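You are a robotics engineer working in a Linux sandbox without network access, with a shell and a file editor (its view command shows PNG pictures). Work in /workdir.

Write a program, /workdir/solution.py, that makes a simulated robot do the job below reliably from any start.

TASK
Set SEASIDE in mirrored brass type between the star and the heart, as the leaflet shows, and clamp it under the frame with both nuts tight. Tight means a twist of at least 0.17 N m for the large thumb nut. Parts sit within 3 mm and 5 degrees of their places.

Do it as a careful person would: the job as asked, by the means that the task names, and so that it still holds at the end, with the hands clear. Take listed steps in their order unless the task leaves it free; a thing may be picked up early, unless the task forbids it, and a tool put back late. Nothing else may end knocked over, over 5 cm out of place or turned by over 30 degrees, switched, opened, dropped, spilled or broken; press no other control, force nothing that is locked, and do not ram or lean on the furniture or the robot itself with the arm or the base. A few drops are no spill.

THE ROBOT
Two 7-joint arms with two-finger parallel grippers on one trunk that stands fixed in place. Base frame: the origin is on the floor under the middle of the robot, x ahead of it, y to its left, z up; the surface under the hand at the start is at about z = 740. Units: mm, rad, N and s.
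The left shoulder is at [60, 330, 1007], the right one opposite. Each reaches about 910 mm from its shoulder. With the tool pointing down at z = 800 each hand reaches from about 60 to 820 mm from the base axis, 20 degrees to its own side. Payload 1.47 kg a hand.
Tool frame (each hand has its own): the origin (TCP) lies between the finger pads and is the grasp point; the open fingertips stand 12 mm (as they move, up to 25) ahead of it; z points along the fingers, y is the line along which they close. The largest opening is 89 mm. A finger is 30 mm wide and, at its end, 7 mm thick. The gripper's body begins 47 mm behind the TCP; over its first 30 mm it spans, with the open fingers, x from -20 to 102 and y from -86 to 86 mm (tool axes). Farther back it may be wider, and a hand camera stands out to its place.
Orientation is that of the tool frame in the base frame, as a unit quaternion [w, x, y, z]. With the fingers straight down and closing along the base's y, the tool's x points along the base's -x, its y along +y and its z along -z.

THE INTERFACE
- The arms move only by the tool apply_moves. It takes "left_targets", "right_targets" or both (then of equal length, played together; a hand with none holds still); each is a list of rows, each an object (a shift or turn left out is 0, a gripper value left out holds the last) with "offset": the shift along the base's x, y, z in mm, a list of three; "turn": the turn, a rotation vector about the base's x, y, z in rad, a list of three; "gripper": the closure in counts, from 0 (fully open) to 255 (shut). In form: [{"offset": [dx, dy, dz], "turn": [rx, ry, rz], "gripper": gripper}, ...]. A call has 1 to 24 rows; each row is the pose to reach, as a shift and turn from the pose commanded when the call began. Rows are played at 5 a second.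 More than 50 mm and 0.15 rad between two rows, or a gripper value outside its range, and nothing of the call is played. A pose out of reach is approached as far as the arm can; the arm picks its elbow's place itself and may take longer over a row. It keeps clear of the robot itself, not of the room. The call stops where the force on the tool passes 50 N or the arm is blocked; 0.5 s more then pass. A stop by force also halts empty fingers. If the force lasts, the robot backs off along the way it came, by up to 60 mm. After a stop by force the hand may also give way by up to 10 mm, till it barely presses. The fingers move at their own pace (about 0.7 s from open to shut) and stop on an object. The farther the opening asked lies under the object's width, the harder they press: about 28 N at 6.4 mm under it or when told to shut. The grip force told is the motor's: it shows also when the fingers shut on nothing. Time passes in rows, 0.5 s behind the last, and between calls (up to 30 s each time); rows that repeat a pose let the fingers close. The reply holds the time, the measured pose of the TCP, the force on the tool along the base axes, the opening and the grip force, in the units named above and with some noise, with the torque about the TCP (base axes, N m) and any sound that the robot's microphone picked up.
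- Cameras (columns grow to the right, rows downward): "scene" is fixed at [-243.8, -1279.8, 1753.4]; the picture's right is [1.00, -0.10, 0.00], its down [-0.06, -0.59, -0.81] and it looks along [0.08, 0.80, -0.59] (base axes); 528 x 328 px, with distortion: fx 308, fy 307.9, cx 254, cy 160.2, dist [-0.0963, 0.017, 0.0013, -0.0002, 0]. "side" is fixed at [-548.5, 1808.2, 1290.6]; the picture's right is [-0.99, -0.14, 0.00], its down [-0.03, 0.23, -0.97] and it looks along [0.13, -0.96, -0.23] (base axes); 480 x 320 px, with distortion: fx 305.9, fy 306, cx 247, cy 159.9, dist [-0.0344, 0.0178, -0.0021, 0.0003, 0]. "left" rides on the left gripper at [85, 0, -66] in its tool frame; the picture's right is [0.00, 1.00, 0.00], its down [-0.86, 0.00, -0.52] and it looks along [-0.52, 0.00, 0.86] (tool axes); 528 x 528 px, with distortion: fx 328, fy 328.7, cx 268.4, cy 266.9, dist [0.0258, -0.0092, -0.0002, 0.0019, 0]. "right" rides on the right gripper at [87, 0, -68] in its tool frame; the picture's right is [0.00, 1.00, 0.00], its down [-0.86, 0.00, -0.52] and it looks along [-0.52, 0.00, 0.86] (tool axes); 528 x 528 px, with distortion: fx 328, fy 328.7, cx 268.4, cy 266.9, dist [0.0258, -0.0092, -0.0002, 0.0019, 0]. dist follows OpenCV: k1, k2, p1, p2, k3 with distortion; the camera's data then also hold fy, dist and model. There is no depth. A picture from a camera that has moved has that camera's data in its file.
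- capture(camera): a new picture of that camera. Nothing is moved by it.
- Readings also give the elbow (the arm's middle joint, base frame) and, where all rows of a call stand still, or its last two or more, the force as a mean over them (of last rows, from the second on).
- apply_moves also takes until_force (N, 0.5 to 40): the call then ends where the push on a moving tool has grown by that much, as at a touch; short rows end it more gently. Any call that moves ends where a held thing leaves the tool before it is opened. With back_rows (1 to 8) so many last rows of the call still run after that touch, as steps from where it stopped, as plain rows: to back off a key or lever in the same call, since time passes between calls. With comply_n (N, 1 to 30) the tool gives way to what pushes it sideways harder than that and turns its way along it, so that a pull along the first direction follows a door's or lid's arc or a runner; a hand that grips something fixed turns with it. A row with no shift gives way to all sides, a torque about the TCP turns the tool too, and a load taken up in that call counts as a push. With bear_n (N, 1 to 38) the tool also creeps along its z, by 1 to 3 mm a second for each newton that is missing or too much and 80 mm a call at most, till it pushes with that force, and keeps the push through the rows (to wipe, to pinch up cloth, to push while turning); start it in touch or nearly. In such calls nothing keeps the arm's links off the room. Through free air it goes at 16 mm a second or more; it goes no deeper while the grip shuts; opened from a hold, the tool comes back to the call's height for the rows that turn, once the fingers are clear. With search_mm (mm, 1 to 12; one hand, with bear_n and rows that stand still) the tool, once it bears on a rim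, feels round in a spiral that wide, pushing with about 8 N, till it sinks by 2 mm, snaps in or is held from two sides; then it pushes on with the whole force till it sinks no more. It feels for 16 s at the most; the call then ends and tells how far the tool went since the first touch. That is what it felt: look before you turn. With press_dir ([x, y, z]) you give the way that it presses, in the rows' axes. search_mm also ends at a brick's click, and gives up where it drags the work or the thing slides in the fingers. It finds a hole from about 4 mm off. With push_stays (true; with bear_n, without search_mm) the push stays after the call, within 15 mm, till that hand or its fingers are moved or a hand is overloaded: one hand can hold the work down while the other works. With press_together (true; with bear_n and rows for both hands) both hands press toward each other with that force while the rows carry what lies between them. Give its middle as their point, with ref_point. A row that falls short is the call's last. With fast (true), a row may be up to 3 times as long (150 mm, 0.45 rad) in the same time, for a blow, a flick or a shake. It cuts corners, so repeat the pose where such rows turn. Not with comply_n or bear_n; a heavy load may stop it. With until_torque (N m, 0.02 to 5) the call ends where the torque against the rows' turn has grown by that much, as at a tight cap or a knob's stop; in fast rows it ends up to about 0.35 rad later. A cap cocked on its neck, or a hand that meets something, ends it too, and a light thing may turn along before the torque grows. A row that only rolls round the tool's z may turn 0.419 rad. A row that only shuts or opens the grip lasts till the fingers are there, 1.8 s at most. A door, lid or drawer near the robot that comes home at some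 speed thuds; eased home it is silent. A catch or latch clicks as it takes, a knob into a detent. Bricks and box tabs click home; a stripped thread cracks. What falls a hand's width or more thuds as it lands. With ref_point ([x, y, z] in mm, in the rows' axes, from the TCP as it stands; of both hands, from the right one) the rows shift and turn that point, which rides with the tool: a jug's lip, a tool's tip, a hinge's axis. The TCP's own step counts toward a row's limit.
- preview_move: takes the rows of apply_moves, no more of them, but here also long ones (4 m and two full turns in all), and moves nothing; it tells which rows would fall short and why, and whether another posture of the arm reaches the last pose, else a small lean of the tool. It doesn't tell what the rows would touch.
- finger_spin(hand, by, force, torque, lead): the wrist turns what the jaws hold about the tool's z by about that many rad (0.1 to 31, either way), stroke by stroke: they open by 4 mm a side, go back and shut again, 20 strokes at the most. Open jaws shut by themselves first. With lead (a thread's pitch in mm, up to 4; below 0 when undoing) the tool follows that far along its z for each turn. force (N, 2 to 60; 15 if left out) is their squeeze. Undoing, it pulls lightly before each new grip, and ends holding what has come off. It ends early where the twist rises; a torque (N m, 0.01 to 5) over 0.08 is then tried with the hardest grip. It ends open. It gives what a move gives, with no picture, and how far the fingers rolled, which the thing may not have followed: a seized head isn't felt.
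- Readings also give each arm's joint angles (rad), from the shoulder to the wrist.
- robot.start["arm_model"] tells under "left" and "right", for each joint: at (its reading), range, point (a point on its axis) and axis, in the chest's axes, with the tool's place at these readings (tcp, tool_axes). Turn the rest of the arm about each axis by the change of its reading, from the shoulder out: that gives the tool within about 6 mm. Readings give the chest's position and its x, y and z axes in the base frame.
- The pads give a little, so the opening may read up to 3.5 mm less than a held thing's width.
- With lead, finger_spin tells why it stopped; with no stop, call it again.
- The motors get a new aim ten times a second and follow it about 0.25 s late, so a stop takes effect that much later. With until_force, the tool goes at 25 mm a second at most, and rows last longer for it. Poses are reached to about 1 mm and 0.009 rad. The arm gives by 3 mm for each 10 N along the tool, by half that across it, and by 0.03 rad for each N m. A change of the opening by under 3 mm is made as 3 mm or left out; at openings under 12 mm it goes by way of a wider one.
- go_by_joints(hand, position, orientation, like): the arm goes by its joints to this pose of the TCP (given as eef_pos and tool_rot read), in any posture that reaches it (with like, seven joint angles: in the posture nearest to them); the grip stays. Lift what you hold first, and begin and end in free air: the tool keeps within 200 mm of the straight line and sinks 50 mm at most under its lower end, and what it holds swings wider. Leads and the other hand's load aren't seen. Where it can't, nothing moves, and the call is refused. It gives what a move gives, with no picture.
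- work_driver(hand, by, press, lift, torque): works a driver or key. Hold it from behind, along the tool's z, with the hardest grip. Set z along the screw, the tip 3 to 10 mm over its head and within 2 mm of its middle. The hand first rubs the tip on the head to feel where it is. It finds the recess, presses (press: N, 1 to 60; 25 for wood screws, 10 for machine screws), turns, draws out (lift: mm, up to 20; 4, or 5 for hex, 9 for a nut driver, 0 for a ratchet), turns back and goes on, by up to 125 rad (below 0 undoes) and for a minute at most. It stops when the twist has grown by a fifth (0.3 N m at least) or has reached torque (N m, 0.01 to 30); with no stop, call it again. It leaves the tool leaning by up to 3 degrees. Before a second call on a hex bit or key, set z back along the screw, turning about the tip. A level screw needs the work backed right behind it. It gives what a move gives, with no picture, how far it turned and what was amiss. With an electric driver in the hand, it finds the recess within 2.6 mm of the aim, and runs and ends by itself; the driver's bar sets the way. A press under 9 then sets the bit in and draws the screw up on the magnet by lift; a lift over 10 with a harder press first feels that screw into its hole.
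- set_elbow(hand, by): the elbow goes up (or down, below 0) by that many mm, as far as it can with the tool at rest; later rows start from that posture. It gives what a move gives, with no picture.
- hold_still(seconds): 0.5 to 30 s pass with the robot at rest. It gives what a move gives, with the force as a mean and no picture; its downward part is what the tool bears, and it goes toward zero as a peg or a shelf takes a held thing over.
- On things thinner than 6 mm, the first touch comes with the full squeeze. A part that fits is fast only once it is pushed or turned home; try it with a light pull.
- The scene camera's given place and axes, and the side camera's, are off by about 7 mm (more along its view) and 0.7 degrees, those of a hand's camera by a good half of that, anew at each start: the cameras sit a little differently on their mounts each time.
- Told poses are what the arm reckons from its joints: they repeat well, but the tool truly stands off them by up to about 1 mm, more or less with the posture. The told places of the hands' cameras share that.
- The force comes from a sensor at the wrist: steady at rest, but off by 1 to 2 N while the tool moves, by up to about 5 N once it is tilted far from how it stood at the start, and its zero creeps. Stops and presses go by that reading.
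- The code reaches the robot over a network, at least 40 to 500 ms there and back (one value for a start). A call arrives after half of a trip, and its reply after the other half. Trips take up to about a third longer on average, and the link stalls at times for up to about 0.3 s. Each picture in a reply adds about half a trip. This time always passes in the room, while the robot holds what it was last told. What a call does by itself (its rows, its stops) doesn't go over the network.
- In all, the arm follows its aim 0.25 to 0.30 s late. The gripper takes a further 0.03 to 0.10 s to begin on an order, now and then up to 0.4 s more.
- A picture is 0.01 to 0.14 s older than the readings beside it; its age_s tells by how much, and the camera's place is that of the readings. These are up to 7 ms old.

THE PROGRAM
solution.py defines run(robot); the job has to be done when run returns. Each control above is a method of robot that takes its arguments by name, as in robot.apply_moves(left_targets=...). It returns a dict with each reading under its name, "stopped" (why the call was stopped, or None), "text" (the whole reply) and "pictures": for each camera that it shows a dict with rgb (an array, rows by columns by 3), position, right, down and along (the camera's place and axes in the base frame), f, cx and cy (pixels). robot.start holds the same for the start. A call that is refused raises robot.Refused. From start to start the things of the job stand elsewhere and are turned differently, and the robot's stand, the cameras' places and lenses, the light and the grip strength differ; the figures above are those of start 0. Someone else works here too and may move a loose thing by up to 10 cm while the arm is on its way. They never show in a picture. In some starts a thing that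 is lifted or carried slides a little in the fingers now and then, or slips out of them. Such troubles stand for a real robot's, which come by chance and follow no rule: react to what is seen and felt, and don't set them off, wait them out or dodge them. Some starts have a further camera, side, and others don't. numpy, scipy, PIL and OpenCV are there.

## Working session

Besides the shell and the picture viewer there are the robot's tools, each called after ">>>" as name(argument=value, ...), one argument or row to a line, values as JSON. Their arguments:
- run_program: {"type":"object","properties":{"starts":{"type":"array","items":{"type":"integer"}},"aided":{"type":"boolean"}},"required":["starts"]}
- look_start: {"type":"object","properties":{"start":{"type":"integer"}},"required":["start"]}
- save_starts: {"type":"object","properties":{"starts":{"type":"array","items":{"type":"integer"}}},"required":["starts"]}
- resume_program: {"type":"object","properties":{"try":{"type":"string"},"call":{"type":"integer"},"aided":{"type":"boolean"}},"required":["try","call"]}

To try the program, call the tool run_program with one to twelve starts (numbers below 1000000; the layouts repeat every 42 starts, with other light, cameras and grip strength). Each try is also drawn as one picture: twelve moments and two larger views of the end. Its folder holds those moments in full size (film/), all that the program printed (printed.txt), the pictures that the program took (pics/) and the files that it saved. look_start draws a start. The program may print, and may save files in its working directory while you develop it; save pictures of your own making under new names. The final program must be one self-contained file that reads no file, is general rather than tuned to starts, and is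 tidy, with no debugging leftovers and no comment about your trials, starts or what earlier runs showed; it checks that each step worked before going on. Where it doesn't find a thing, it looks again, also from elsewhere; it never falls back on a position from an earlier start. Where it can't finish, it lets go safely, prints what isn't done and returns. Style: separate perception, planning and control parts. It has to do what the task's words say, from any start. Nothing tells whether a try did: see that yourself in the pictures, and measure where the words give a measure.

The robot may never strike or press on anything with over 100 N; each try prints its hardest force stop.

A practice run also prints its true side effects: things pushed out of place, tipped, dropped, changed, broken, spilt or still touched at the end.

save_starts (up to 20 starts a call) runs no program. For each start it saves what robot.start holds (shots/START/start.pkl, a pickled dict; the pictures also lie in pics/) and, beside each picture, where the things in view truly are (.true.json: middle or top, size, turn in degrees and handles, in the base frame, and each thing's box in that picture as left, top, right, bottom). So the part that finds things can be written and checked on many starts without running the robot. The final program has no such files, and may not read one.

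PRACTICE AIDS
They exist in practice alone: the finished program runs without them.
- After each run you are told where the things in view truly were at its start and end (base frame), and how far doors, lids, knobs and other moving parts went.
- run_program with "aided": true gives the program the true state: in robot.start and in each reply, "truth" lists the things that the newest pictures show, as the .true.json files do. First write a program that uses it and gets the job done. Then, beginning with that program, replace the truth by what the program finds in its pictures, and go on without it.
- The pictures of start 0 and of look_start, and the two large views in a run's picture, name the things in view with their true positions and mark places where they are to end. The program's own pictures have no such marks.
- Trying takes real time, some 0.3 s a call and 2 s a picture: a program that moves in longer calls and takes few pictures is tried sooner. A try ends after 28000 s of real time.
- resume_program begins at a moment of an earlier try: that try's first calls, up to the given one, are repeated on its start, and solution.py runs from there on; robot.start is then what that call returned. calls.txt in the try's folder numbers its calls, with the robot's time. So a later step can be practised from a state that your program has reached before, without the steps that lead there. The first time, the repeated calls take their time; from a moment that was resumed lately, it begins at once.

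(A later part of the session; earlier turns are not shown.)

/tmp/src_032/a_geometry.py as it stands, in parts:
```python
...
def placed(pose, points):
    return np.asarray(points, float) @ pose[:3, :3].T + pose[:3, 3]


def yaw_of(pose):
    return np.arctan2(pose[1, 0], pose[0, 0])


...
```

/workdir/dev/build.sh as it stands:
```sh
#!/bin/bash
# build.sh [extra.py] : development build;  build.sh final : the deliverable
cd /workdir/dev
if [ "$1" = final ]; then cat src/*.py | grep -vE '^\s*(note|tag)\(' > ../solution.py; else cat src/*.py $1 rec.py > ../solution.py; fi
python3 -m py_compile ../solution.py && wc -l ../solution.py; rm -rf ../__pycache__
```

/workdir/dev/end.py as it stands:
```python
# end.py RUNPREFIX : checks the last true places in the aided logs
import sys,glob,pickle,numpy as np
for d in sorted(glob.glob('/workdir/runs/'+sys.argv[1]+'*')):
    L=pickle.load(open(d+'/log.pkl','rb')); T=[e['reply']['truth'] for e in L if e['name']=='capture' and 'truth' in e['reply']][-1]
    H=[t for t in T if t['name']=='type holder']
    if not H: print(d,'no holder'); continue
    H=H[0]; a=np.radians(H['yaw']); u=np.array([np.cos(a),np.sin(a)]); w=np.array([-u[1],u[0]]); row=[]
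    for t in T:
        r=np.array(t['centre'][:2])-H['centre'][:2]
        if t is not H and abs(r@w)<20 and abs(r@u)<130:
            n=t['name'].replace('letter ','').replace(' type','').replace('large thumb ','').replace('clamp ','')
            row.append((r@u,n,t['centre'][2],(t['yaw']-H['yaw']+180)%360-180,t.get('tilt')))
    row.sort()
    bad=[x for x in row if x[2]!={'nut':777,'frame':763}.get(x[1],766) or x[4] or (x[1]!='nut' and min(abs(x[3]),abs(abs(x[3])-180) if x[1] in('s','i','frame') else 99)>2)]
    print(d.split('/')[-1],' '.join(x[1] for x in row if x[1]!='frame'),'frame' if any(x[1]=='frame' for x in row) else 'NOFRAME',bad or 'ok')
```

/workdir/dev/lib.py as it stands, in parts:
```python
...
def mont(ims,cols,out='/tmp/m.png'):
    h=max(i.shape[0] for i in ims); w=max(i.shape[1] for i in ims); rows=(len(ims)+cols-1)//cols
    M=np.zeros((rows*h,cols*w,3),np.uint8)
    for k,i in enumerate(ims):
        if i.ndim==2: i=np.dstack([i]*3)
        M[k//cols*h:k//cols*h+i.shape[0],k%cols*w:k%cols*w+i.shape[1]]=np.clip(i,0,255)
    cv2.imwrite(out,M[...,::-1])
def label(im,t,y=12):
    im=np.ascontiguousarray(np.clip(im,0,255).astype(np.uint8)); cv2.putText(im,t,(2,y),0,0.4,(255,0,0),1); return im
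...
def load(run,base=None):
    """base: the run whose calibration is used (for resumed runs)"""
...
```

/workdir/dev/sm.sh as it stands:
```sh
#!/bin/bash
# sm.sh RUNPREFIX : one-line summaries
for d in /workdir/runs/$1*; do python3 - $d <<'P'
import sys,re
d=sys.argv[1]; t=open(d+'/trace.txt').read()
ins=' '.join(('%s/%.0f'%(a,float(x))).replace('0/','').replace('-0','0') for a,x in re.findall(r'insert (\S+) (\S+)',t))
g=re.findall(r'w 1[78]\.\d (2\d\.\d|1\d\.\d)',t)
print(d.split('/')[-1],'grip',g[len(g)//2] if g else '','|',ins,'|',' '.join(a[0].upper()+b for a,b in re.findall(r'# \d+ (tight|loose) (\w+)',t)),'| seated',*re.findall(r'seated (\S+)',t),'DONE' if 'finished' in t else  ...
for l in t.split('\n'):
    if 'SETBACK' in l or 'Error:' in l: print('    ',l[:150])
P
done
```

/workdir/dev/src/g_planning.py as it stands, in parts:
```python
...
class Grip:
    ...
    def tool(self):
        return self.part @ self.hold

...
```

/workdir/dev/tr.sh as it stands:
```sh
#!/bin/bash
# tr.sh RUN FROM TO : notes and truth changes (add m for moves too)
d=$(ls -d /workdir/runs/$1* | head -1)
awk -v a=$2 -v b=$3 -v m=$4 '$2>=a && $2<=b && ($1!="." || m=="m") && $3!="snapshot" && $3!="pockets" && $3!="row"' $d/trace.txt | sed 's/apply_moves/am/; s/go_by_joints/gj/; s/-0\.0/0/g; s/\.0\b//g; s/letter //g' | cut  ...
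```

```bash
cd /workdir/dev; ./build.sh; rm -rf /tmp/src_038; cp -r src /tmp/src_038
```

```text
2007 ../solution.py
```

>>> run_program(
  starts=[210,211,212,213,214,215,216,217,218,219,220,221],
  aided=true,
)

```text
start 210: the program ran to its end; ended at 768 s after 465 calls; force stops 0; side effects: none; picture: runs/038_start210/film.png
truly, at the start (base frame, mm): type holder middle [599.0, 30.0, 760.0], turned 44.0 degrees; star type middle [612.0, 218.0, 760.0], turned -90.0 degrees; letter s type middle [684.0, 278.0, 760.0], turned 90.0 degrees; letter e type middle [540.0, 398.0, 760.0], turned -82.0 degrees; letter a type middle [540.0, 218.0, 760.0], turned -90.0 degrees; letter s type middle [612.0, 338.0, 760.0], turned 0.0 degrees; letter i type middle [540.0, 338.0, 760.0], turned -96.0 degrees; letter d type middle [700.0, 338.0, 760.0], turned -30.0 degrees; letter e type middle [612.0, 278.0, 760.0], turned 180.0 degrees; heart type middle [540.0, 278.0, 760.0], turned -85.0 degrees; clamp frame middle [666.0, -290.0, 756.0], turned -111.0 degrees; large thumb nut middle [574.0, -247.0, 758.0], turned -77.0 degrees; large thumb nut middle [567.0, -316.0, 758.0], turned -91.0 degrees; letter t type middle [612.0, 398.0, 760.0], turned 85.0 degrees; type board middle [610.0, 320.0, 744.0], turned -90.0 degrees; letter r type middle [684.0, 398.0, 760.0], turned -90.0 degrees
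truly, at the end (base frame, mm): type holder middle [400.0, 4.0, 760.0], turned 89.0 degrees; star type middle [401.0, 89.0, 766.0], turned 89.0 degrees; letter e type middle [401.0, 46.0, 766.0], turned 89.0 degrees; letter s type middle [401.0, 67.0, 766.0], turned 89.0 degrees; letter i type middle [400.0, -17.0, 766.0], turned -91.0 degrees; heart type middle [399.0, -80.0, 766.0], turned 89.0 degrees; clamp frame middle [400.0, 5.0, 763.0], turned -91.0 degrees; large thumb nut middle [401.0, 116.0, 777.0], turned -101.0 degrees; large thumb nut middle [398.0, -108.0, 777.0], turned -115.0 degrees; red tape gun middle [399.0, -628.0, 769.0], turned 0.0 degrees; eyelet tin middle [515.0, -525.0, 755.0], turned -84.0 degrees; letter t type middle [612.0, 398.0, 760.0], turned 85.0 degrees; type board middle [610.0, 320.0, 744.0], turned -90.0 degrees; clamp board middle [612.0, -307.0, 748.0], turned -91.0 degrees; brown carton left wall middle [375.0, -800.0, 750.0], turned to 2.0 degrees (shut 90.0, open 0.0); brown carton left bottom flap middle [288.0, -800.0, 750.0], turned to 0.0 degrees (shut 90.0, open 0.0)
truly, parts that move: brown carton left wall turns from 90 (shut) to 0 (open) degrees: 2 at the start, 2 to 2 on the way, 2 at the end; brown carton left bottom flap turns from 90 (shut) to 0 (open) degrees: 0 at the start, 0 to 0 on the way, 0 at the end
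SEASIDE is set and clamped.

start 211: the program ran to its end; ended at 622 s after 389 calls; force stops 0; side effects: none; picture: runs/038_start211/film.png
truly, at the start (base frame, mm): type holder middle [575.0, -133.0, 760.0], turned -14.0 degrees; star type middle [612.0, 118.0, 760.0], turned -90.0 degrees; letter s type middle [684.0, 178.0, 760.0], turned 90.0 degrees; letter e type middle [540.0, 298.0, 760.0], turned -82.0 degrees; letter a type middle [540.0, 118.0, 760.0], turned -90.0 degrees; letter s type middle [612.0, 238.0, 760.0], turned 0.0 degrees; letter i type middle [540.0, 238.0, 760.0], turned -96.0 degrees; letter d type middle [689.0, 256.0, 760.0], turned -129.0 degrees; letter e type middle [612.0, 178.0, 760.0], turned -180.0 degrees; heart type middle [540.0, 178.0, 760.0], turned -85.0 degrees; clamp frame middle [661.0, -385.0, 756.0], turned -66.0 degrees; large thumb nut middle [544.0, -320.0, 758.0], turned -91.0 degrees; large thumb nut middle [543.0, -400.0, 758.0], turned -91.0 degrees; letter t type middle [612.0, 298.0, 760.0], turned 85.0 degrees; type board middle [610.0, 220.0, 744.0], turned -90.0 degrees; letter r type middle [684.0, 298.0, 760.0], turned -90.0 degrees
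truly, at the end (base frame, mm): type holder middle [401.0, -6.0, 760.0], turned -90.0 degrees; star type middle [401.0, -91.0, 766.0], turned -90.0 degrees; letter s type middle [401.0, -6.0, 766.0], turned 90.0 degrees; letter e type middle [402.0, 57.0, 766.0], turned -90.0 degrees; letter a type middle [401.0, -27.0, 766.0], turned -90.0 degrees; letter s type middle [400.0, -69.0, 766.0], turned 89.0 degrees; letter i type middle [402.0, 15.0, 766.0], turned -91.0 degrees; letter d type middle [402.0, 36.0, 766.0], turned -90.0 degrees; letter e type middle [401.0, -48.0, 766.0], turned -91.0 degrees; heart type middle [402.0, 78.0, 766.0], turned -90.0 degrees; clamp frame middle [402.0, -6.0, 763.0], turned -91.0 degrees; large thumb nut middle [400.0, -118.0, 777.0], turned -112.0 degrees; large thumb nut middle [402.0, 106.0, 777.0], turned -112.0 degrees; eyelet tin middle [515.0, -625.0, 755.0], turned -84.0 degrees; red tape gun middle [399.0, -728.0, 769.0], turned 0.0 degrees; clamp board middle [588.0, -391.0, 748.0], turned -91.0 degrees
SEASIDE is set and clamped.

start 212: the program ran to its end; ended at 998 s after 583 calls; force stops 0; side effects: none; picture: runs/038_start212/film.png
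truly, at the start (base frame, mm): type holder middle [611.0, -126.0, 760.0], turned 22.0 degrees; star type middle [612.0, 118.0, 760.0], turned -90.0 degrees; letter s type middle [674.0, 184.0, 760.0], turned -79.0 degrees; letter e type middle [540.0, 298.0, 760.0], turned -82.0 degrees; letter a type middle [540.0, 118.0, 760.0], turned -90.0 degrees; letter s type middle [623.0, 224.0, 760.0], turned -108.0 degrees; letter i type middle [540.0, 238.0, 760.0], turned -96.0 degrees; letter d type middle [684.0, 238.0, 760.0], turned 90.0 degrees; letter e type middle [612.0, 178.0, 760.0], turned -180.0 degrees; heart type middle [540.0, 178.0, 760.0], turned -85.0 degrees; clamp frame middle [662.0, -381.0, 759.0], turned -89.0 degrees; large thumb nut middle [560.0, -313.0, 758.0], turned -89.0 degrees; large thumb nut middle [544.0, -361.0, 758.0], turned 9.0 degrees; letter t type middle [612.0, 298.0, 760.0], turned 85.0 degrees; letter r type middle [684.0, 298.0, 760.0], turned -90.0 degrees; type board middle [610.0, 220.0, 744.0], turned -90.0 degrees
truly, at the end (base frame, mm): type holder middle [401.0, -9.0, 760.0], turned 90.0 degrees; star type middle [400.0, 76.0, 766.0], turned 90.0 degrees; letter s type middle [401.0, -9.0, 766.0], turned -90.0 degrees; letter e type middle [401.0, 33.0, 766.0], turned 90.0 degrees; letter a type middle [401.0, 12.0, 766.0], turned 90.0 degrees; letter s type middle [401.0, 54.0, 766.0], turned -90.0 degrees; letter i type middle [401.0, -29.0, 766.0], turned -90.0 degrees; letter d type middle [401.0, -51.0, 766.0], turned 90.0 degrees; letter e type middle [401.0, -72.0, 766.0], turned 90.0 degrees; heart type middle [401.0, -93.0, 766.0], turned 90.0 degrees; clamp frame middle [401.0, -9.0, 763.0], turned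 -90.0 degrees; large thumb nut middle [401.0, 103.0, 777.0], turned -108.0 degrees; large thumb nut middle [400.0, -121.0, 777.0], turned -10.0 degrees; eyelet tin middle [515.0, -625.0, 755.0], turned -84.0 degrees; red tape gun middle [399.0, -728.0, 769.0], turned 0.0 degrees; clamp board middle [607.0, -382.0, 748.0], turned -89.0 degrees
SEASIDE is set and clamped.

start 213: the program ran to its end; ended at 635 s after 376 calls; force stops 0; side effects: none; picture: runs/038_start213/film.png
truly, at the start (base frame, mm): type holder middle [613.0, -85.0, 760.0], turned -60.0 degrees; star type middle [662.0, 118.0, 760.0], turned -90.0 degrees; letter s type middle [734.0, 178.0, 760.0], turned 90.0 degrees; letter e type middle [594.0, 288.0, 760.0], turned 135.0 degrees; letter a type middle [590.0, 118.0, 760.0], turned -90.0 degrees; letter s type middle [675.0, 241.0, 760.0], turned -26.0 degrees; letter i type middle [590.0, 238.0, 760.0], turned -96.0 degrees; letter d type middle [749.0, 228.0, 760.0], turned 7.0 degrees; letter e type middle [662.0, 178.0, 760.0], turned -180.0 degrees; heart type middle [607.0, 185.0, 760.0], turned -152.0 degrees; clamp frame middle [711.0, -376.0, 759.0], turned -91.0 degrees; large thumb nut middle [612.0, -305.0, 758.0], turned -91.0 degrees; large thumb nut middle [593.0, -351.0, 758.0], turned -2.0 degrees; letter t type middle [662.0, 298.0, 760.0], turned 85.0 degrees; type board middle [660.0, 220.0, 744.0], turned -90.0 degrees; clamp board middle [656.0, -375.0, 748.0], turned -91.0 degrees
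truly, at the end (base frame, mm): type holder middle [401.0, -7.0, 760.0], turned -90.0 degrees; star type middle [401.0, -92.0, 766.0], turned -90.0 degrees; letter s type middle [401.0, -7.0, 766.0], turned 90.0 degrees; letter e type middle [401.0, -49.0, 766.0], turned -90.0 degrees; letter a type middle [401.0, -28.0, 766.0], turned -90.0 degrees; letter s type middle [400.0, -70.0, 766.0], turned -90.0 degrees; letter i type middle [401.0, 14.0, 766.0], turned -90.0 degrees; letter d type middle [401.0, 35.0, 766.0], turned -90.0 degrees; letter e type middle [401.0, 56.0, 766.0], turned -90.0 degrees; clamp frame middle [401.0, -8.0, 763.0], turned -90.0 degrees; large thumb nut middle [400.0, -119.0, 777.0], turned -116.0 degrees; large thumb nut middle [401.0, 105.0, 777.0], turned -27.0 degrees; eyelet tin middle [565.0, -625.0, 755.0], turned -84.0 degrees; red tape gun middle [449.0, -727.0, 769.0], turned 0.0 degrees; clamp board middle [656.0, -375.0, 748.0], turned -91.0 degrees; letter t type middle [662.0, 298.0, 760.0], turned 85.0 degrees
SEASIDE is set and clamped.

start 214: the program ran to its end; ended at 610 s after 378 calls; force stops 0; side effects: none; picture: runs/038_start214/film.png
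truly, at the start (base frame, mm): type holder middle [582.0, -25.0, 760.0], turned -34.0 degrees; star type middle [612.0, 168.0, 760.0], turned -90.0 degrees; letter s type middle [684.0, 228.0, 760.0], turned 90.0 degrees; letter e type middle [540.0, 348.0, 760.0], turned -82.0 degrees; letter a type middle [540.0, 168.0, 760.0], turned -90.0 degrees; letter s type middle [601.0, 276.0, 760.0], turned 91.0 degrees; letter i type middle [540.0, 288.0, 760.0], turned -96.0 degrees; letter d type middle [684.0, 288.0, 760.0], turned 90.0 degrees; letter e type middle [612.0, 228.0, 760.0], turned 180.0 degrees; heart type middle [540.0, 228.0, 760.0], turned -85.0 degrees; clamp frame middle [651.0, -368.0, 759.0], turned -98.0 degrees; large thumb nut middle [577.0, -303.0, 758.0], turned -4.0 degrees; large thumb nut middle [551.0, -364.0, 758.0], turned -98.0 degrees; clamp board middle [597.0, -360.0, 748.0], turned -98.0 degrees; type board middle [610.0, 270.0, 744.0], turned -90.0 degrees; letter t type middle [612.0, 348.0, 760.0], turned 85.0 degrees
truly, at the end (base frame, mm): type holder middle [402.0, -7.0, 760.0], turned -91.0 degrees; star type middle [401.0, -91.0, 766.0], turned -91.0 degrees; letter s type middle [402.0, -7.0, 766.0], turned 89.0 degrees; letter e type middle [403.0, 56.0, 766.0], turned -90.0 degrees; letter a type middle [402.0, -27.0, 766.0], turned -91.0 degrees; letter s type middle [401.0, -70.0, 766.0], turned 89.0 degrees; letter i type middle [402.0, 14.0, 766.0], turned -91.0 degrees; letter d type middle [402.0, 35.0, 766.0], turned -91.0 degrees; letter e type middle [402.0, -49.0, 766.0], turned -91.0 degrees; heart type middle [403.0, 77.0, 766.0], turned -91.0 degrees; clamp frame middle [402.0, -7.0, 763.0], turned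 -91.0 degrees; eyelet tin middle [515.0, -575.0, 755.0], turned -84.0 degrees; red tape gun middle [399.0, -678.0, 769.0], turned 0.0 degrees; clamp board middle [597.0, -360.0, 748.0], turned -98.0 degrees; letter t type middle [612.0, 348.0, 760.0], turned 85.0 degrees; type board middle [610.0, 270.0, 744.0], turned -90.0 degrees
SEASIDE is set and clamped.

start 215: the program ran to its end; ended at 649 s after 378 calls; force stops 0; side effects: none; picture: runs/038_start215/film.png
truly, at the start (base frame, mm): type holder middle [605.0, -29.0, 760.0], turned -176.0 degrees; star type middle [662.0, 168.0, 760.0], turned -90.0 degrees; letter s type middle [734.0, 228.0, 760.0], turned 90.0 degrees; letter e type middle [590.0, 348.0, 760.0], turned -82.0 degrees; letter a type middle [571.0, 162.0, 760.0], turned 58.0 degrees; letter s type middle [662.0, 288.0, 760.0], turned 0.0 degrees; letter i type middle [590.0, 288.0, 760.0], turned -96.0 degrees; letter d type middle [734.0, 288.0, 760.0], turned 90.0 degrees; letter e type middle [657.0, 218.0, 760.0], turned -71.0 degrees; heart type middle [590.0, 228.0, 760.0], turned -85.0 degrees; clamp frame middle [722.0, -320.0, 759.0], turned -89.0 degrees; large thumb nut middle [622.0, -251.0, 758.0], turned -89.0 degrees; large thumb nut middle [602.0, -318.0, 758.0], turned -125.0 degrees; type board middle [660.0, 270.0, 744.0], turned -90.0 degrees; letter t type middle [662.0, 348.0, 760.0], turned 85.0 degrees; letter f type middle [734.0, 168.0, 760.0], turned -90.0 degrees
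truly, at the end (base frame, mm): type holder middle [399.0, -4.0, 760.0], turned -91.0 degrees; star type middle [398.0, -88.0, 766.0], turned -91.0 degrees; letter s type middle [399.0, -4.0, 766.0], turned 89.0 degrees; letter e type middle [400.0, 59.0, 766.0], turned -91.0 degrees; letter s type middle [398.0, -67.0, 766.0], turned 89.0 degrees; letter i type middle [399.0, 17.0, 766.0], turned -91.0 degrees; letter d type middle [400.0, 38.0, 766.0], turned -91.0 degrees; letter e type middle [399.0, -46.0, 766.0], turned -91.0 degrees; heart type middle [400.0, 81.0, 766.0], turned -91.0 degrees; clamp frame middle [400.0, -4.0, 763.0], turned -91.0 degrees; large thumb nut middle [400.0, 108.0, 777.0], turned -147.0 degrees; red tape gun middle [449.0, -677.0, 769.0], turned 0.0 degrees; eyelet tin middle [565.0, -575.0, 755.0], turned -84.0 degrees; letter t type middle [662.0, 348.0, 760.0], turned 85.0 degrees; clamp board middle [667.0, -320.0, 748.0], turned -89.0 degrees; brown carton left bottom flap middle [338.0, -850.0, 750.0], turned to 0.0 degrees (shut 90.0, open 0.0)
truly, parts that move: brown carton left bottom flap turns from 90 (shut) to 0 (open) degrees: 0 at the start, 0 to 0 on the way, 0 at the end
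SEASIDE is set and clamped.

start 216: the program ran to its end; ended at 646 s after 403 calls; force stops 0; side effects: none; picture: runs/038_start216/film.png
truly, at the start (base frame, mm): type holder middle [708.0, -34.0, 760.0], turned -27.0 degrees; star type middle [712.0, 168.0, 760.0], turned -90.0 degrees; letter s type middle [788.0, 242.0, 760.0], turned 1.0 degrees; letter e type middle [640.0, 348.0, 760.0], turned -82.0 degrees; letter a type middle [640.0, 168.0, 760.0], turned -90.0 degrees; letter s type middle [712.0, 288.0, 760.0], turned 0.0 degrees; letter i type middle [640.0, 288.0, 760.0], turned -96.0 degrees; letter d type middle [784.0, 288.0, 760.0], turned 90.0 degrees; letter e type middle [725.0, 237.0, 760.0], turned 74.0 degrees; heart type middle [640.0, 228.0, 760.0], turned -85.0 degrees; clamp frame middle [749.0, -366.0, 759.0], turned -89.0 degrees; large thumb nut middle [648.0, -298.0, 758.0], turned -89.0 degrees; large thumb nut middle [645.0, -345.0, 758.0], turned -1.0 degrees
truly, at the end (base frame, mm): type holder middle [401.0, -7.0, 760.0], turned -90.0 degrees; star type middle [401.0, -91.0, 766.0], turned -90.0 degrees; letter s type middle [401.0, -70.0, 766.0], turned 90.0 degrees; letter e type middle [401.0, 57.0, 766.0], turned -90.0 degrees; letter a type middle [401.0, -28.0, 766.0], turned -90.0 degrees; letter s type middle [401.0, -7.0, 766.0], turned -90.0 degrees; letter i type middle [401.0, 15.0, 766.0], turned -90.0 degrees; letter d type middle [401.0, 36.0, 766.0], turned -90.0 degrees; letter e type middle [401.0, -48.0, 766.0], turned -90.0 degrees; heart type middle [401.0, 77.0, 766.0], turned -90.0 degrees; clamp frame middle [401.0, -7.0, 763.0], turned -91.0 degrees; large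 thumb nut middle [401.0, 105.0, 777.0], turned -23.0 degrees; red tape gun middle [499.0, -677.0, 769.0], turned 0.0 degrees; eyelet tin middle [615.0, -575.0, 755.0], turned -84.0 degrees; clamp board middle [694.0, -367.0, 748.0], turned -89.0 degrees; brown carton left bottom flap middle [388.0, -850.0, 750.0], turned to 0.0 degrees (shut 90.0, open 0.0)
truly, parts that move: brown carton left bottom flap turns from 90 (shut) to 0 (open) degrees: 0 at the start, 0 to 0 on the way, 0 at the end
SEASIDE is set and clamped.

start 217: the program ran to its end; ended at 644 s after 385 calls; force stops 0; side effects: none; picture: runs/038_start217/film.png
truly, at the start (base frame, mm): type holder middle [664.0, -27.0, 760.0], turned 50.0 degrees; star type middle [662.0, 168.0, 760.0], turned -90.0 degrees; letter s type middle [734.0, 228.0, 760.0], turned 90.0 degrees; letter e type middle [590.0, 348.0, 760.0], turned -82.0 degrees; letter a type middle [590.0, 168.0, 760.0], turned -90.0 degrees; letter s type middle [662.0, 288.0, 760.0], turned 0.0 degrees; letter i type middle [590.0, 288.0, 760.0], turned -96.0 degrees; letter d type middle [734.0, 288.0, 760.0], turned 90.0 degrees; letter e type middle [681.0, 224.0, 760.0], turned -176.0 degrees; heart type middle [602.0, 243.0, 760.0], turned 39.0 degrees; clamp frame middle [708.0, -384.0, 759.0], turned -96.0 degrees; large thumb nut middle [616.0, -304.0, 758.0], turned -96.0 degrees; large thumb nut middle [608.0, -383.0, 758.0], turned -96.0 degrees; type board middle [660.0, 270.0, 744.0], turned -90.0 degrees; letter t type middle [662.0, 348.0, 760.0], turned 85.0 degrees; letter f type middle [734.0, 168.0, 760.0], turned -90.0 degrees
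truly, at the end (base frame, mm): type holder middle [399.0, -4.0, 760.0], turned 89.0 degrees; star type middle [399.0, 80.0, 766.0], turned 90.0 degrees; letter s type middle [399.0, -4.0, 766.0], turned 90.0 degrees; letter e type middle [399.0, 38.0, 766.0], turned 90.0 degrees; letter a type middle [399.0, 17.0, 766.0], turned 89.0 degrees; letter s type middle [399.0, 59.0, 766.0], turned 90.0 degrees; letter i type middle [398.0, -25.0, 766.0], turned -91.0 degrees; letter d type middle [398.0, -46.0, 766.0], turned 89.0 degrees; letter e type middle [398.0, -67.0, 766.0], turned 90.0 degrees; heart type middle [398.0, -88.0, 766.0], turned 89.0 degrees; clamp frame middle [399.0, -4.0, 763.0], turned -90.0 degrees; large thumb nut middle [400.0, 108.0, 777.0], turned -120.0 degrees; large thumb nut middle [398.0, -116.0, 777.0], turned -120.0 degrees; red tape gun middle [449.0, -678.0, 769.0], turned 0.0 degrees; eyelet tin middle [565.0, -575.0, 755.0], turned -84.0 degrees; clamp board middle [654.0, -378.0, 748.0], turned -96.0 degrees
SEASIDE is set and clamped.

start 218: the program ran to its end; ended at 745 s after 408 calls; force stops 0; side effects: none; picture: runs/038_start218/film.png
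truly, at the start (base frame, mm): type holder middle [740.0, 73.0, 760.0], turned 49.0 degrees; star type middle [712.0, 268.0, 760.0], turned -90.0 degrees; letter s type middle [784.0, 328.0, 760.0], turned 90.0 degrees; letter e type middle [640.0, 448.0, 760.0], turned -82.0 degrees; letter a type middle [640.0, 268.0, 760.0], turned -90.0 degrees; letter s type middle [712.0, 388.0, 760.0], turned 0.0 degrees; letter i type middle [640.0, 388.0, 760.0], turned -96.0 degrees; letter d type middle [784.0, 388.0, 760.0], turned 90.0 degrees; letter e type middle [712.0, 328.0, 760.0], turned -180.0 degrees; heart type middle [656.0, 331.0, 760.0], turned 114.0 degrees; clamp frame middle [749.0, -270.0, 759.0], turned -84.0 degrees; large thumb nut middle [663.0, -225.0, 758.0], turned 57.0 degrees; large thumb nut middle [650.0, -290.0, 758.0], turned -84.0 degrees; type board middle [710.0, 370.0, 744.0], turned -90.0 degrees; letter t type middle [712.0, 448.0, 760.0], turned 85.0 degrees; clamp board middle [694.0, -276.0, 748.0], turned -84.0 degrees
truly, at the end (base frame, mm): type holder middle [401.0, 8.0, 760.0], turned 90.0 degrees; star type middle [401.0, 92.0, 766.0], turned 90.0 degrees; letter s type middle [401.0, 71.0, 766.0], turned 90.0 degrees; letter e type middle [401.0, 49.0, 766.0], turned 90.0 degrees; letter a type middle [401.0, 28.0, 766.0], turned 90.0 degrees; letter s type middle [401.0, 7.0, 766.0], turned -89.0 degrees; letter i type middle [402.0, -13.0, 766.0], turned -90.0 degrees; letter d type middle [401.0, -34.0, 766.0], turned 90.0 degrees; letter e type middle [402.0, -55.0, 766.0], turned 90.0 degrees; heart type middle [402.0, -77.0, 766.0], turned 90.0 degrees; clamp frame middle [402.0, 7.0, 763.0], turned -90.0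 degrees; large thumb nut middle [401.0, 120.0, 777.0], turned 33.0 degrees; large thumb nut middle [402.0, -104.0, 777.0], turned -108.0 degrees; red tape gun middle [499.0, -577.0, 769.0], turned 0.0 degrees; eyelet tin middle [615.0, -475.0, 755.0], turned -84.0 degrees; brown carton left bottom flap middle [388.0, -750.0, 750.0], turned to 0.0 degrees (shut 90.0, open 0.0)
truly, parts that move: brown carton left bottom flap turns from 90 (shut) to 0 (open) degrees: 0 at the start, 0 to 0 on the way, 0 at the end
SEASIDE is set and clamped.

start 219: the program ran to its end; ended at 708 s after 433 calls; force stops 0; side effects: none; picture: runs/038_start219/film.png
truly, at the start (base frame, mm): type holder middle [663.0, 8.0, 760.0], turned 133.0 degrees; star type middle [662.0, 218.0, 760.0], turned -90.0 degrees; letter s type middle [734.0, 278.0, 760.0], turned 90.0 degrees; letter e type middle [590.0, 398.0, 760.0], turned -82.0 degrees; letter a type middle [590.0, 218.0, 760.0], turned -90.0 degrees; letter s type middle [662.0, 338.0, 760.0], turned 0.0 degrees; letter i type middle [602.0, 323.0, 760.0], turned -176.0 degrees; letter d type middle [724.0, 335.0, 760.0], turned -145.0 degrees; letter e type middle [662.0, 278.0, 760.0], turned 180.0 degrees; heart type middle [590.0, 278.0, 760.0], turned -85.0 degrees; clamp frame middle [692.0, -273.0, 759.0], turned -90.0 degrees; large thumb nut middle [592.0, -203.0, 758.0], turned -90.0 degrees; large thumb nut middle [592.0, -283.0, 758.0], turned -90.0 degrees; clamp board middle [637.0, -273.0, 748.0], turned -90.0 degrees
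truly, at the end (base frame, mm): type holder middle [399.0, 6.0, 760.0], turned 91.0 degrees; star type middle [397.0, 90.0, 766.0], turned 91.0 degrees; letter s type middle [399.0, 6.0, 766.0], turned 91.0 degrees; letter e type middle [398.0, 48.0, 766.0], turned 91.0 degrees; letter a type middle [398.0, 27.0, 766.0], turned 91.0 degrees; letter s type middle [398.0, 69.0, 766.0], turned -89.0 degrees; letter i type middle [399.0, -15.0, 766.0], turned -89.0 degrees; letter d type middle [400.0, -36.0, 766.0], turned 91.0 degrees; letter e type middle [400.0, -57.0, 766.0], turned 91.0 degrees; heart type middle [400.0, -79.0, 766.0], turned 91.0 degrees; clamp frame middle [399.0, 6.0, 763.0], turned -89.0 degrees; large thumb nut middle [397.0, 118.0, 777.0], turned -120.0 degrees; large thumb nut middle [401.0, -106.0, 777.0], turned -121.0 degrees; red tape gun middle [449.0, -628.0, 769.0], turned 0.0 degrees; eyelet tin middle [565.0, -525.0, 755.0], turned -84.0 degrees; letter t type middle [662.0, 398.0, 760.0], turned 85.0 degrees
truly, parts that move: brown carton left bottom flap turns from 90 (shut) to 0 (open) degrees: 0 at the start, 0 to 0 on the way, 0 at the end
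SEASIDE is set and clamped.

start 220: the program ran to its end; ended at 633 s after 378 calls; force stops 0; side effects: none; picture: runs/038_start220/film.png
truly, at the start (base frame, mm): type holder middle [557.0, -39.0, 760.0], turned -77.0 degrees; star type middle [593.0, 184.0, 760.0], turned 85.0 degrees; letter s type middle [684.0, 228.0, 760.0], turned 90.0 degrees; letter e type middle [540.0, 348.0, 760.0], turned -82.0 degrees; letter a type middle [540.0, 168.0, 760.0], turned -90.0 degrees; letter s type middle [612.0, 288.0, 760.0], turned 0.0 degrees; letter i type middle [540.0, 288.0, 760.0], turned -96.0 degrees; letter d type middle [677.0, 304.0, 760.0], turned 135.0 degrees; letter e type middle [612.0, 228.0, 760.0], turned -180.0 degrees; heart type middle [540.0, 228.0, 760.0], turned -85.0 degrees; clamp frame middle [665.0, -330.0, 759.0], turned -90.0 degrees; large thumb nut middle [547.0, -257.0, 758.0], turned -53.0 degrees; large thumb nut middle [565.0, -340.0, 758.0], turned -90.0 degrees; clamp board middle [610.0, -330.0, 748.0], turned -90.0 degrees; letter f type middle [684.0, 168.0, 760.0], turned -90.0 degrees; title stamp leaflet middle [870.0, -30.0, 873.0], turned -90.0 degrees
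truly, at the end (base frame, mm): type holder middle [402.0, -7.0, 760.0], turned -91.0 degrees; star type middle [402.0, -91.0, 766.0], turned -90.0 degrees; letter s type middle [402.0, -7.0, 766.0], turned 90.0 degrees; letter e type middle [403.0, 56.0, 766.0], turned -91.0 degrees; letter a type middle [402.0, -28.0, 766.0], turned -90.0 degrees; letter s type middle [402.0, -70.0, 766.0], turned 89.0 degrees; letter i type middle [403.0, 14.0, 766.0], turned -91.0 degrees; letter d type middle [403.0, 35.0, 766.0], turned -90.0 degrees; letter e type middle [402.0, -49.0, 766.0], turned -90.0 degrees; heart type middle [403.0, 78.0, 766.0], turned -90.0 degrees; clamp frame middle [403.0, -7.0, 763.0], turned -91.0 degrees; eyelet tin middle [515.0, -575.0, 755.0], turned -84.0 degrees; red tape gun middle [399.0, -678.0, 769.0], turned 0.0 degrees; letter t type middle [612.0, 348.0, 760.0], turned 85.0 degrees; clamp board middle [610.0, -330.0, 748.0], turned -90.0 degrees; type board middle [610.0, 270.0, 744.0], turned -90.0 degrees
SEASIDE is set and clamped.

start 221: the program ran to its end; ended at 739 s after 404 calls; force stops 0; side effects: none; picture: runs/038_start221/film.png
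truly, at the start (base frame, mm): type holder middle [606.0, -118.0, 760.0], turned 29.0 degrees; star type middle [630.0, 115.0, 760.0], turned -82.0 degrees; letter s type middle [704.0, 172.0, 760.0], turned 76.0 degrees; letter e type middle [540.0, 298.0, 760.0], turned -82.0 degrees; letter a type middle [540.0, 118.0, 760.0], turned -90.0 degrees; letter s type middle [631.0, 244.0, 760.0], turned 110.0 degrees; letter i type middle [540.0, 238.0, 760.0], turned -96.0 degrees; letter d type middle [684.0, 238.0, 760.0], turned 90.0 degrees; letter e type middle [612.0, 178.0, 760.0], turned 180.0 degrees; heart type middle [540.0, 178.0, 760.0], turned -85.0 degrees; clamp frame middle [647.0, -374.0, 759.0], turned -90.0 degrees; large thumb nut middle [548.0, -303.0, 758.0], turned -90.0 degrees; large thumb nut middle [557.0, -377.0, 758.0], turned -138.0 degrees; clamp board middle [592.0, -374.0, 748.0], turned -90.0 degrees; type board middle [610.0, 220.0, 744.0], turned -90.0 degrees; letter t type middle [612.0, 298.0, 760.0], turned 85.0 degrees
truly, at the end (base frame, mm): type holder middle [400.0, -5.0, 760.0], turned 90.0 degrees; star type middle [400.0, 79.0, 766.0], turned 90.0 degrees; letter s type middle [400.0, -5.0, 766.0], turned 90.0 degrees; letter e type middle [400.0, 37.0, 766.0], turned 90.0 degrees; letter a type middle [400.0, 16.0, 766.0], turned 90.0 degrees; letter s type middle [400.0, 58.0, 766.0], turned 89.0 degrees; letter i type middle [400.0, -26.0, 766.0], turned -90.0 degrees; letter d type middle [400.0, -47.0, 766.0], turned 90.0 degrees; letter e type middle [400.0, -68.0, 766.0], turned 90.0 degrees; heart type middle [400.0, -89.0, 766.0], turned 90.0 degrees; clamp frame middle [400.0, -5.0, 763.0], turned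 -90.0 degrees; large thumb nut middle [400.0, 107.0, 777.0], turned -110.0 degrees; large thumb nut middle [400.0, -117.0, 777.0], turned -158.0 degrees; eyelet tin middle [515.0, -625.0, 755.0], turned -84.0 degrees; red tape gun middle [399.0, -728.0, 769.0], turned 0.0 degrees; clamp board middle [592.0, -374.0, 748.0], turned -90.0 degrees
SEASIDE is set and clamped.
```

```bash
cd /workdir/dev; ./sm.sh 038; python3 end.py 038
```

```text
038_start210 grip 28.3 | 0 0 0 0 0 2/0 0 4 0 0 0 0 | T7 T7 T0 | seated 0.50 0.50 0.25 DONE
     # 116 SETBACK set_type [4] the left hand missed its grip
     # 188 SETBACK set_type [5] the type does not go into its pocket
038_start211 grip 25.1 | 0 0 0 0 0 0 0 2/0 4 1 0 1/0 | T7 T7 T0 | seated 0.25 0.50 0.25 DONE
038_start212 grip 20.8 | 3/4 0 0 0 0 0 0 0 0 0 0 0 | T7 T7 T0 | seated 1.00 0.50 0.75 DONE
     # 141 SETBACK set_type [5] a part slipped out of the left hand
     # 197 SETBACK set_type [7] the left hand missed its grip
     # 269 SETBACK set_type [8] the type does not go into its pocket
     # 328 SETBACK set_type [8] the type does not go into its pocket
     # 354 SETBACK set_type [8] a part slipped out of the left hand
038_start213 grip 28.2 | 0 0 0 0 0 0 0 0 0 1 0 0 | T7 T7 T0 | seated 0.50 0.25 -0.25 DONE
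038_start214 grip 24.4 | 1/0 4 0 0 0 0 0 0 0 0 0 0 | T7 T7 T0 | seated 0.75 1.00 0.00 DONE
038_start215 grip 28.3 | 0 1/1 0 0 1 0 0 0 0 0 0 0 | T7 T7 T0 | seated 0.50 0.25 0.50 DONE
038_start216 grip 27.9 | 0 0 0 0 0 0 0 0 0 0 0 0 | T7 T7 T0 | seated 0.50 0.25 0.50 DONE
038_start217 grip 27.9 | 0 0 0 0 0 0 0 2/0 0 0 0 0 | T7 T7 T0 | seated 0.50 0.50 0.25 DONE
038_start218 grip 27.7 | 0 0 0 0 0 0 2 0 0 0 0 0 | T7 T7 T0 | seated 1.00 0.50 1.00 DONE
038_start219 grip 26.1 | 4 1/0 3 1/0 0 0 0 0 0 1 3 0 | T7 T7 T0 | seated 0.75 1.00 0.75 DONE
     # 68 SETBACK set_type [1] a part slipped out of the left hand
     # 92 SETBACK set_type [1] the left hand missed its grip
038_start220 grip 27.9 | 0 0 0 0 0 0 0 0 0 0 0 1/0 | T7 T7 T0 | seated 0.50 0.50 0.75 DONE
038_start221 grip 19.6 | 0 0 0 0 0 0 0 0 0 1 0 0 | T7 T7 T0 | seated 0.25 0.25 0.50 DONE
     # 46 SETBACK set_type [0] the left hand missed its grip
038_start210 nut heart e d i s a e s star nut frame ok
038_start211 nut heart e d i s a e s star nut frame ok
038_start212 nut heart e d i s a e s star nut frame ok
038_start213 nut heart e d i s a e s star nut frame ok
038_start214 nut heart e d i s a e s star nut frame ok
038_start215 nut heart e d i s a e s star nut frame ok
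038_start216 nut heart e d i s a e s star nut frame ok
038_start217 nut heart e d i s a e s star nut frame ok
038_start218 nut heart e d i s a e s star nut frame ok
038_start219 nut heart e d i s a e s star nut frame ok
038_start220 nut heart e d i s a e s star nut frame ok
038_start221 nut heart e d i s a e s star nut frame ok
```

```bash
cd /workdir/dev; ./tr.sh 038_start210 104 122 m | cut -c1-210; echo; ./tr.sh 038_start210 146 196 | cut -c1-210
```

```text
. 104 am l  171.7 [401.3, -8.9, 824.6] F [0.3, -0.1, -0.7] w 17.9 27.3  
. 105 am l {'until_force': 5} 175.1 [400.7, -9.3, 787.8] F [-0.2, 0.4, 0.7] w 17.9 27.2 row 12: TOUCH 
# 105 insert 0 -0.10 <0 -0.3 0.1|-0.1 -0.1 0.2>
. 106 am l  176.2 [400.7, -9.3, 787.8] F [-0.1, 0.1, 0.4] w 29.9 0  
. 107 am l  177.6 [400.6, -8.5, 856.1] F [0.1, 0, -0.1] w 29.9 0.2  
. 108 am l  178.8 [400.4, 50.2, 856.8] F [0, -0.1, 0.2] w 29.9 0.1  
T 110 i type(400, -16, 766) y-91 t0
# 110 plan <684.2 277.8 747.3|0 0 90.1> <7 0 34.5|180 0 180> 30 2.04
. 111 gj l  183.1 [683.5, 341.9, 857.2] F [-0.1, -0.1, 0.1] w 29.9 0.1  
# 113 plan <684.8 277.5 747.3|0 0 89.9> <7 0 34.5|180 0 180> 30 2.02
. 114 am l  186.6 [685, 284.9, 857.4] F [-0.2, -0.2, 0.3] w 29.9 0  
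. 115 am l {'until_force': 5} 190.5 [685.3, 284.9, 781.7] F [-0.1, 0, 0.3] w 29.9 0.1  
. 116 am l  191.5 [685.2, 285, 781.7] F [-0.1, 0.1, 0.3] w 0 21.6  
# 116 SETBACK set_type [4] the left hand missed its grip
. 117 am l  192.6 [685.2, 285, 781.7] F [-0.1, 0.2, 0.4] w 9.9 0.1  
. 118 am l  194.1 [684.6, 285.2, 856.8] F [-0.1, 0.1, 0.1] w 9.9 0.1  
. 119 gj l  196.5 [400.9, 3.8, 856.9] F [-0.2, 0, 0.2] w 9.9 0.1  
. 120 am l  197.8 [400.1, 70.6, 857.1] F [-0.1, 0, 0] w 9.9 0  
T 122 s type(698, 331, 760) y89 t0

T 147 s type(400, 5, 766) y90 t0
# 147 plan <540.2 217.3 747.3|0 0 -89.7> <7 0 34.5|180 0 0> 30 8.27
# 150 plan <540.8 217.3 747.3|0 0 -89.9> <7 0 34.5|180 0 0> 30 8.26
T 158 a type(400, -62, 802) y89 t1
# 160 miss 7.00 <-0.1 0.3 -7|0.2 0 0>
# 162 miss 7.00 <0 -0.7 -7|0.2 0 0>
# 164 miss 7.20 <0.5 0.4 -7.2|0 -0.2 0>
# 166 miss 7.10 <-0.4 0 -7.1|0.1 -0.1 0>
# 168 miss 7.10 <0.1 0.8 -7.1|0.1 -0.2 0>
# 170 miss 6.30 <1.9 0.4 -6.3|0.1 -0.1 0>
# 172 miss 6.50 <1.9 -0.7 -6.5|0.1 -0.1 0>
# 174 miss 6.40 <2 -0.3 -6.4|0.1 -0.1 0>
# 176 miss 6.20 <2.1 -0.3 -6.2|0.1 -0.1 0>
# 178 miss 6.30 <1.8 0.1 -6.3|0.1 -0.1 0>
# 180 miss 7.40 <0.5 -0.5 -7.4|0.1 -0.1 0>
# 182 miss 7.10 <-0.5 1.4 -7.1|0.1 -0.1 0>
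# 184 miss 7.00 <-0.4 0 -7|0.1 -0.1 0>
# 186 miss 7.00 <-0.2 -0.2 -7|0.1 -0.1 0>
# 188 miss 7.00 <-0.5 0.3 -7|0.1 0.1 0>
# 188 SETBACK set_type [5] the type does not go into its pocket
```

```bash
cd /workdir/dev; ./tr.sh 038_start212 186 204 | cut -c1-210; echo; ./tr.sh 038_start212 226 380 | grep -v "miss <\|# [0-9]* miss" | cut -c1-210; echo; ./tr.sh 038_start219 84 98 | cut -c1-210;  ./tr.sh 038_start221 36 52 | cut -c1-210
```

```text
# 186 insert 0 -0.10 <0.4 -0.1 0.1|0.1 -0.1 0.2>
T 191 e type(401, 34, 766) y90 t0
# 191 plan <622.8 223.7 747.3|0 0 71.8> <7 0 34.5|180 0 180> 30 2.94
# 194 plan <622.7 224.3 747.3|0 0 71.8> <7 0 34.5|180 0 180> 30 2.63
# 197 SETBACK set_type [7] the left hand missed its grip
T 203 s type(563, 246, 760) y-109 t0

T 228 s type(401, 55, 766) y-90 t0
# 228 plan <611.3 118.4 747.3|0 0 -90.3> <7 0 34.5|180 0 0> 30 8.29
# 231 plan <612 118.2 747.3|0 0 -90.1> <7 0 34.5|180 0 0> 30 8.28
T 239 star type(401, -14, 802) y89 t0
# 269 SETBACK set_type [8] the type does not go into its pocket
T 279 star type(612, 119, 760) y-90 t0
# 283 strays []
# 286 strays []
# 286 plan <611.9 118.2 747.3|0 0 -89.9> <7 0 34.5|180 0 0> 30 9.86
# 290 plan <612.2 118.5 747.3|0 0 -89.9> <7 0 34.5|180 0 0> 30 8.28
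T 298 star type(402, -13, 802) y90 t0
# 328 SETBACK set_type [8] the type does not go into its pocket
# 342 strays []
# 345 strays []
# 345 plan <612.2 117.5 747.3|0 0 -90.1> <7 0 34.5|180 0 0> 30 9.86
# 349 plan <612.1 117.9 747.3|0 0 -89.9> <7 0 34.5|180 0 0> 30 8.28
# 354 SETBACK set_type [8] a part slipped out of the left hand
T 360 star type(452, 20, 752) y42 t0
# 364 strays [[426.18 19.87 780.00]]
# 368 strays []
# 371 strays []
# 374 strays []
# 377 strays []
# 377 plan <452 20.2 740|0 0 42.2> <7 0 34.5|180 0 180> 30 12.24

# 85 strays []
# 85 plan <478.7 82.5 740|0 0 118.2> <7 0 34.5|180 0 0> 30 4.05
# 89 plan <479.7 83.1 740|0 0 117.9> <7 0 34.5|180 0 0> 30 2.95
# 92 SETBACK set_type [1] the left hand missed its grip
T 98 e type(467, 18, 752) y118 t0
# 39 plan <538.5 177.8 747.3|0 0 -85> <7 0 34.5|180 0 0> 30 9.60
# 43 plan <540.2 177.1 747.3|0 0 -85.1> <7 0 34.5|180 0 0> 30 8.11
# 46 SETBACK set_type [0] the left hand missed its grip
T 52 heart type(500, 216, 760) y-89 t0
```

```bash
cd /workdir/dev; cat > /tmp/b.py <<'E'
from lib import *
ims=[]
for run in ('038_start210','038_start212','038_start219'):
    V=load(run)
    for n,v in V.items():
        for t in v.tags:
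            if t[0]=='inhand':
                pred=v.tool@inv(t[2]); c=placed(pred,(0,0,12.35))
                T=[x for x in v.truth if 'type' in x['name'] and x['centre'][2]>790]
                print(run,n,t[1],c.round(1),[(np.round(inv(pred)[:3,:3]@(np.array(x['centre'])-c),1),x['yaw'],x['tilt']) for x in T],'%.1f'%np.degrees(yaw_of(pred)),v.opening)
                if (run[-3:],n) in (('210',158),('210',139),('212',239),('212',298),('212',220)) : ims.append(label(v.rgb[150:480,100:430],f'{run} {n}'))
mont(ims,3)
E
./py /tmp/b.py;  ./tr.sh 038_start212 228 330 | grep "miss" | cut -c1-100
```

```text
038_start210 51 heart [ 396.3 -169.1  802.4] [(array([ 0.1,  0.3, -0.4]), 89.0, 0)] 89.4 17.9
038_start210 68 E [399.6  -3.8 802.2] [(array([ 0.8,  0.6, -0.1]), 90.0, 0)] 89.7 17.9
038_start210 86 D [400.   16.4 802.6] [(array([ 0.6,  0. , -0.5]), 90.0, 0)] 89.6 17.9
038_start210 103 I [400.5  37.1 802.7] [(array([0.9, 0.5, 0.3]), -91.0, 0)] 89.2 17.9
038_start210 140 S [399.7  57.9 801.7] [(array([1.1, 0.7, 0.3]), 90.0, 0)] 89.4 17.9
038_start210 158 A [400.5 -62.2 802.6] [(array([ 0.2,  0.5, -0.6]), 89.0, 1)] 89.4 17.9
038_start210 217 A [400.4 -63.1 802.4] [(array([ 0.1,  0.4, -0.4]), 89.0, 0)] 89.2 17.9
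038_start210 239 E [401.2  99.9 802.4] [(array([ 1.1,  0.2, -0.4]), 90.0, 0)] 89.4 17.9
038_start210 256 S [400.8 -22.5 802.4] [(array([-0.5,  0.8,  0.6]), 89.0, 0)] 89.1 17.9
038_start210 274 star [401.6 143.5 802.3] [(array([ 0.5,  0.6, -0.3]), 89.0, 0)] 89.4 17.9
038_start212 52 heart [ 399.2 -182.8  802.3] [(array([-0.2,  0.2,  0.7]), 90.0, 0)] 89.5 18.1
038_start212 75 E [399.9 -17.3 802.3] [(array([ 0.3, -0.1, -0.3]), 90.0, 0)] 89.8 18.1
038_start212 92 D [400.5   5.  802.4] [(array([-0. , -0.5,  0.6]), 90.0, 0)] 89.7 18.1
038_start212 109 I [400.1  25.9 802.5] [(array([0.1, 0.1, 0.5]), -90.0, 0)] 89.7 18.1
038_start212 126 S [400.6  46.3 802.1] [(array([-0.3, -0.4, -0.1]), -90.0, 0)] 89.7 18.1
038_start212 166 A [401.2 -77.3 802.2] [(array([ 0.3, -0.8,  0.8]), 90.0, 0)] 89.6 18.1
038_start212 184 E [400.8  87.4 802.4] [(array([-0.4, -0.2,  0.6]), 90.0, 0)] 90.2 18.1
038_start212 221 S [399.7 109.4 802.5] [(array([ 0.6, -0.3,  0.5]), -90.0, 0)] 89.8 18.1
038_start212 239 star [401.1 -13.8 801.9] [(array([-0.2,  0.1,  0.1]), 89.0, 0)] 89.5 18.1
038_start212 298 star [401.9 -13.8 802. ] [(array([ 0.8, -0.1, -0. ]), 90.0, 0)] 89.7 18.1
038_start212 388 star [400.5 130.4 802.1] [(array([-0.4, -0.5, -0. ]), 90.0, 0)] 89.7 18.1
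038_start219 53 heart [ 399.  -167.5  802.6] [(array([-0.5, -1. ,  0.4]), 91.0, 0)] 90.6 18.1
038_start219 116 E [ 402.6 -145.   802.2] [(array([-1. , -0.4, -0.2]), 91.0, 0)] 91.0 18.1
038_start219 135 D [397.5  18.9 802.2] [(array([ 1.1, -0.5, -3.2]), 91.0, 0)] 90.9 18.1
038_start219 152 I [ 401.2 -103.1  802. ] [(array([ 0. , -0.8, -0. ]), -89.0, 0)] 90.8 18.1
038_start219 171 S [401.8 -80.6 802.3] [(array([-0.4, -0.2, -0.3]), 91.0, 0)] 91.0 18.1
038_start219 189 A [395.2  80.1 802. ] [(array([ 0.8, -0.8, -0. ]), 91.0, 0)] 90.8 18.1
038_start219 207 E [400.8 -39.4 801.9] [(array([-0.6, -0.2,  0.1]), 91.0, 0)] 90.8 18.1
038_start219 224 S [395.  124.5 801.9] [(array([ 0.5, -0. ,  0.1]), -89.0, 0)] 91.0 18.1
038_start219 242 star [399.4   1.7 802.6] [(array([-0.7, -0.6,  0.4]), 91.0, 0)] 90.9 18.1
# 241 miss 7.00 <-0.3 0.2 -7|0 0 -0.1>
# 243 miss 6.80 <-0.5 0.1 -6.8|0 0.2 -0.1>
# 245 miss 6.00 <1.1 0.4 -6|0 0.2 -0.1>
# 247 miss 6.90 <-0.2 0.4 -6.9|0 0.2 -0.1>
# 249 miss 6.80 <-0.3 0 -6.8|0 0.2 -0.1>
# 251 miss 7.00 <-0.3 -0.5 -7|0 0.2 -0.1>
# 253 miss 6.40 <1.1 -0.5 -6.4|0 0.2 -0.1>
# 255 miss 6.90 <-0.1 -0.9 -6.9|0 0.2 -0.1>
# 257 miss 7.10 <0.4 0 -7.1|0 0.2 -0.1>
# 259 miss 6.80 <-1.2 -0.3 -6.8|-0.1 0.1 -0.1>
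# 261 miss 7.00 <-0.3 2.2 -7|-0.1 0.1 -0.1>
# 263 miss 6.80 <0 1.8 -6.8|-0.1 0.1 -0.1>
# 265 miss 6.90 <-0.9 0.6 -6.9|-0.1 0.1 -0.1>
# 267 miss 6.90 <0 1.3 -6.9|-0.1 0.1 -0.1>
# 269 miss 6.80 <0 -1.3 -6.8|-0.1 0.1 -0.1>
# 300 miss 6.80 <-0.5 0 -6.8|0.2 0 0.3>
# 302 miss 6.80 <0.2 0.7 -6.8|0.1 0.1 0.3>
# 304 miss 6.80 <0.2 0.3 -6.8|0.1 0.1 0.2>
# 306 miss 6.70 <0.5 -0.2 -6.7|0 0 0.2>
# 308 miss 6.70 <-0.1 -1 -6.7|0 0.2 0.2>
# 310 miss 6.80 <-0.9 0.7 -6.8|0 0.2 0.3>
# 312 miss 5.30 <2 0.8 -5.3|0.1 0.1 0.2>
# 314 miss 5.40 <1.8 0.6 -5.4|0.1 0.1 0.2>
# 316 miss 6.70 <0.3 1.1 -6.7|0.1 0.1 0.2>
# 318 miss 6.90 <-1 0 -6.9|-0.1 0.1 0.2>
# 320 miss 5.70 <1.6 -0.4 -5.7|-0.1 0.1 0.2>
# 322 miss 6.70 <-0.9 -1.1 -6.7|0.1 0.1 0.2>
# 324 miss 6.20 <1 0.2 -6.2|0 0.2 0.2>
# 326 miss 5.80 <1.4 -0.8 -5.8|0 0.2 0.2>
# 328 miss 6.70 <-0.4 -0.5 -6.7|0.1 0.1 0.2>
```

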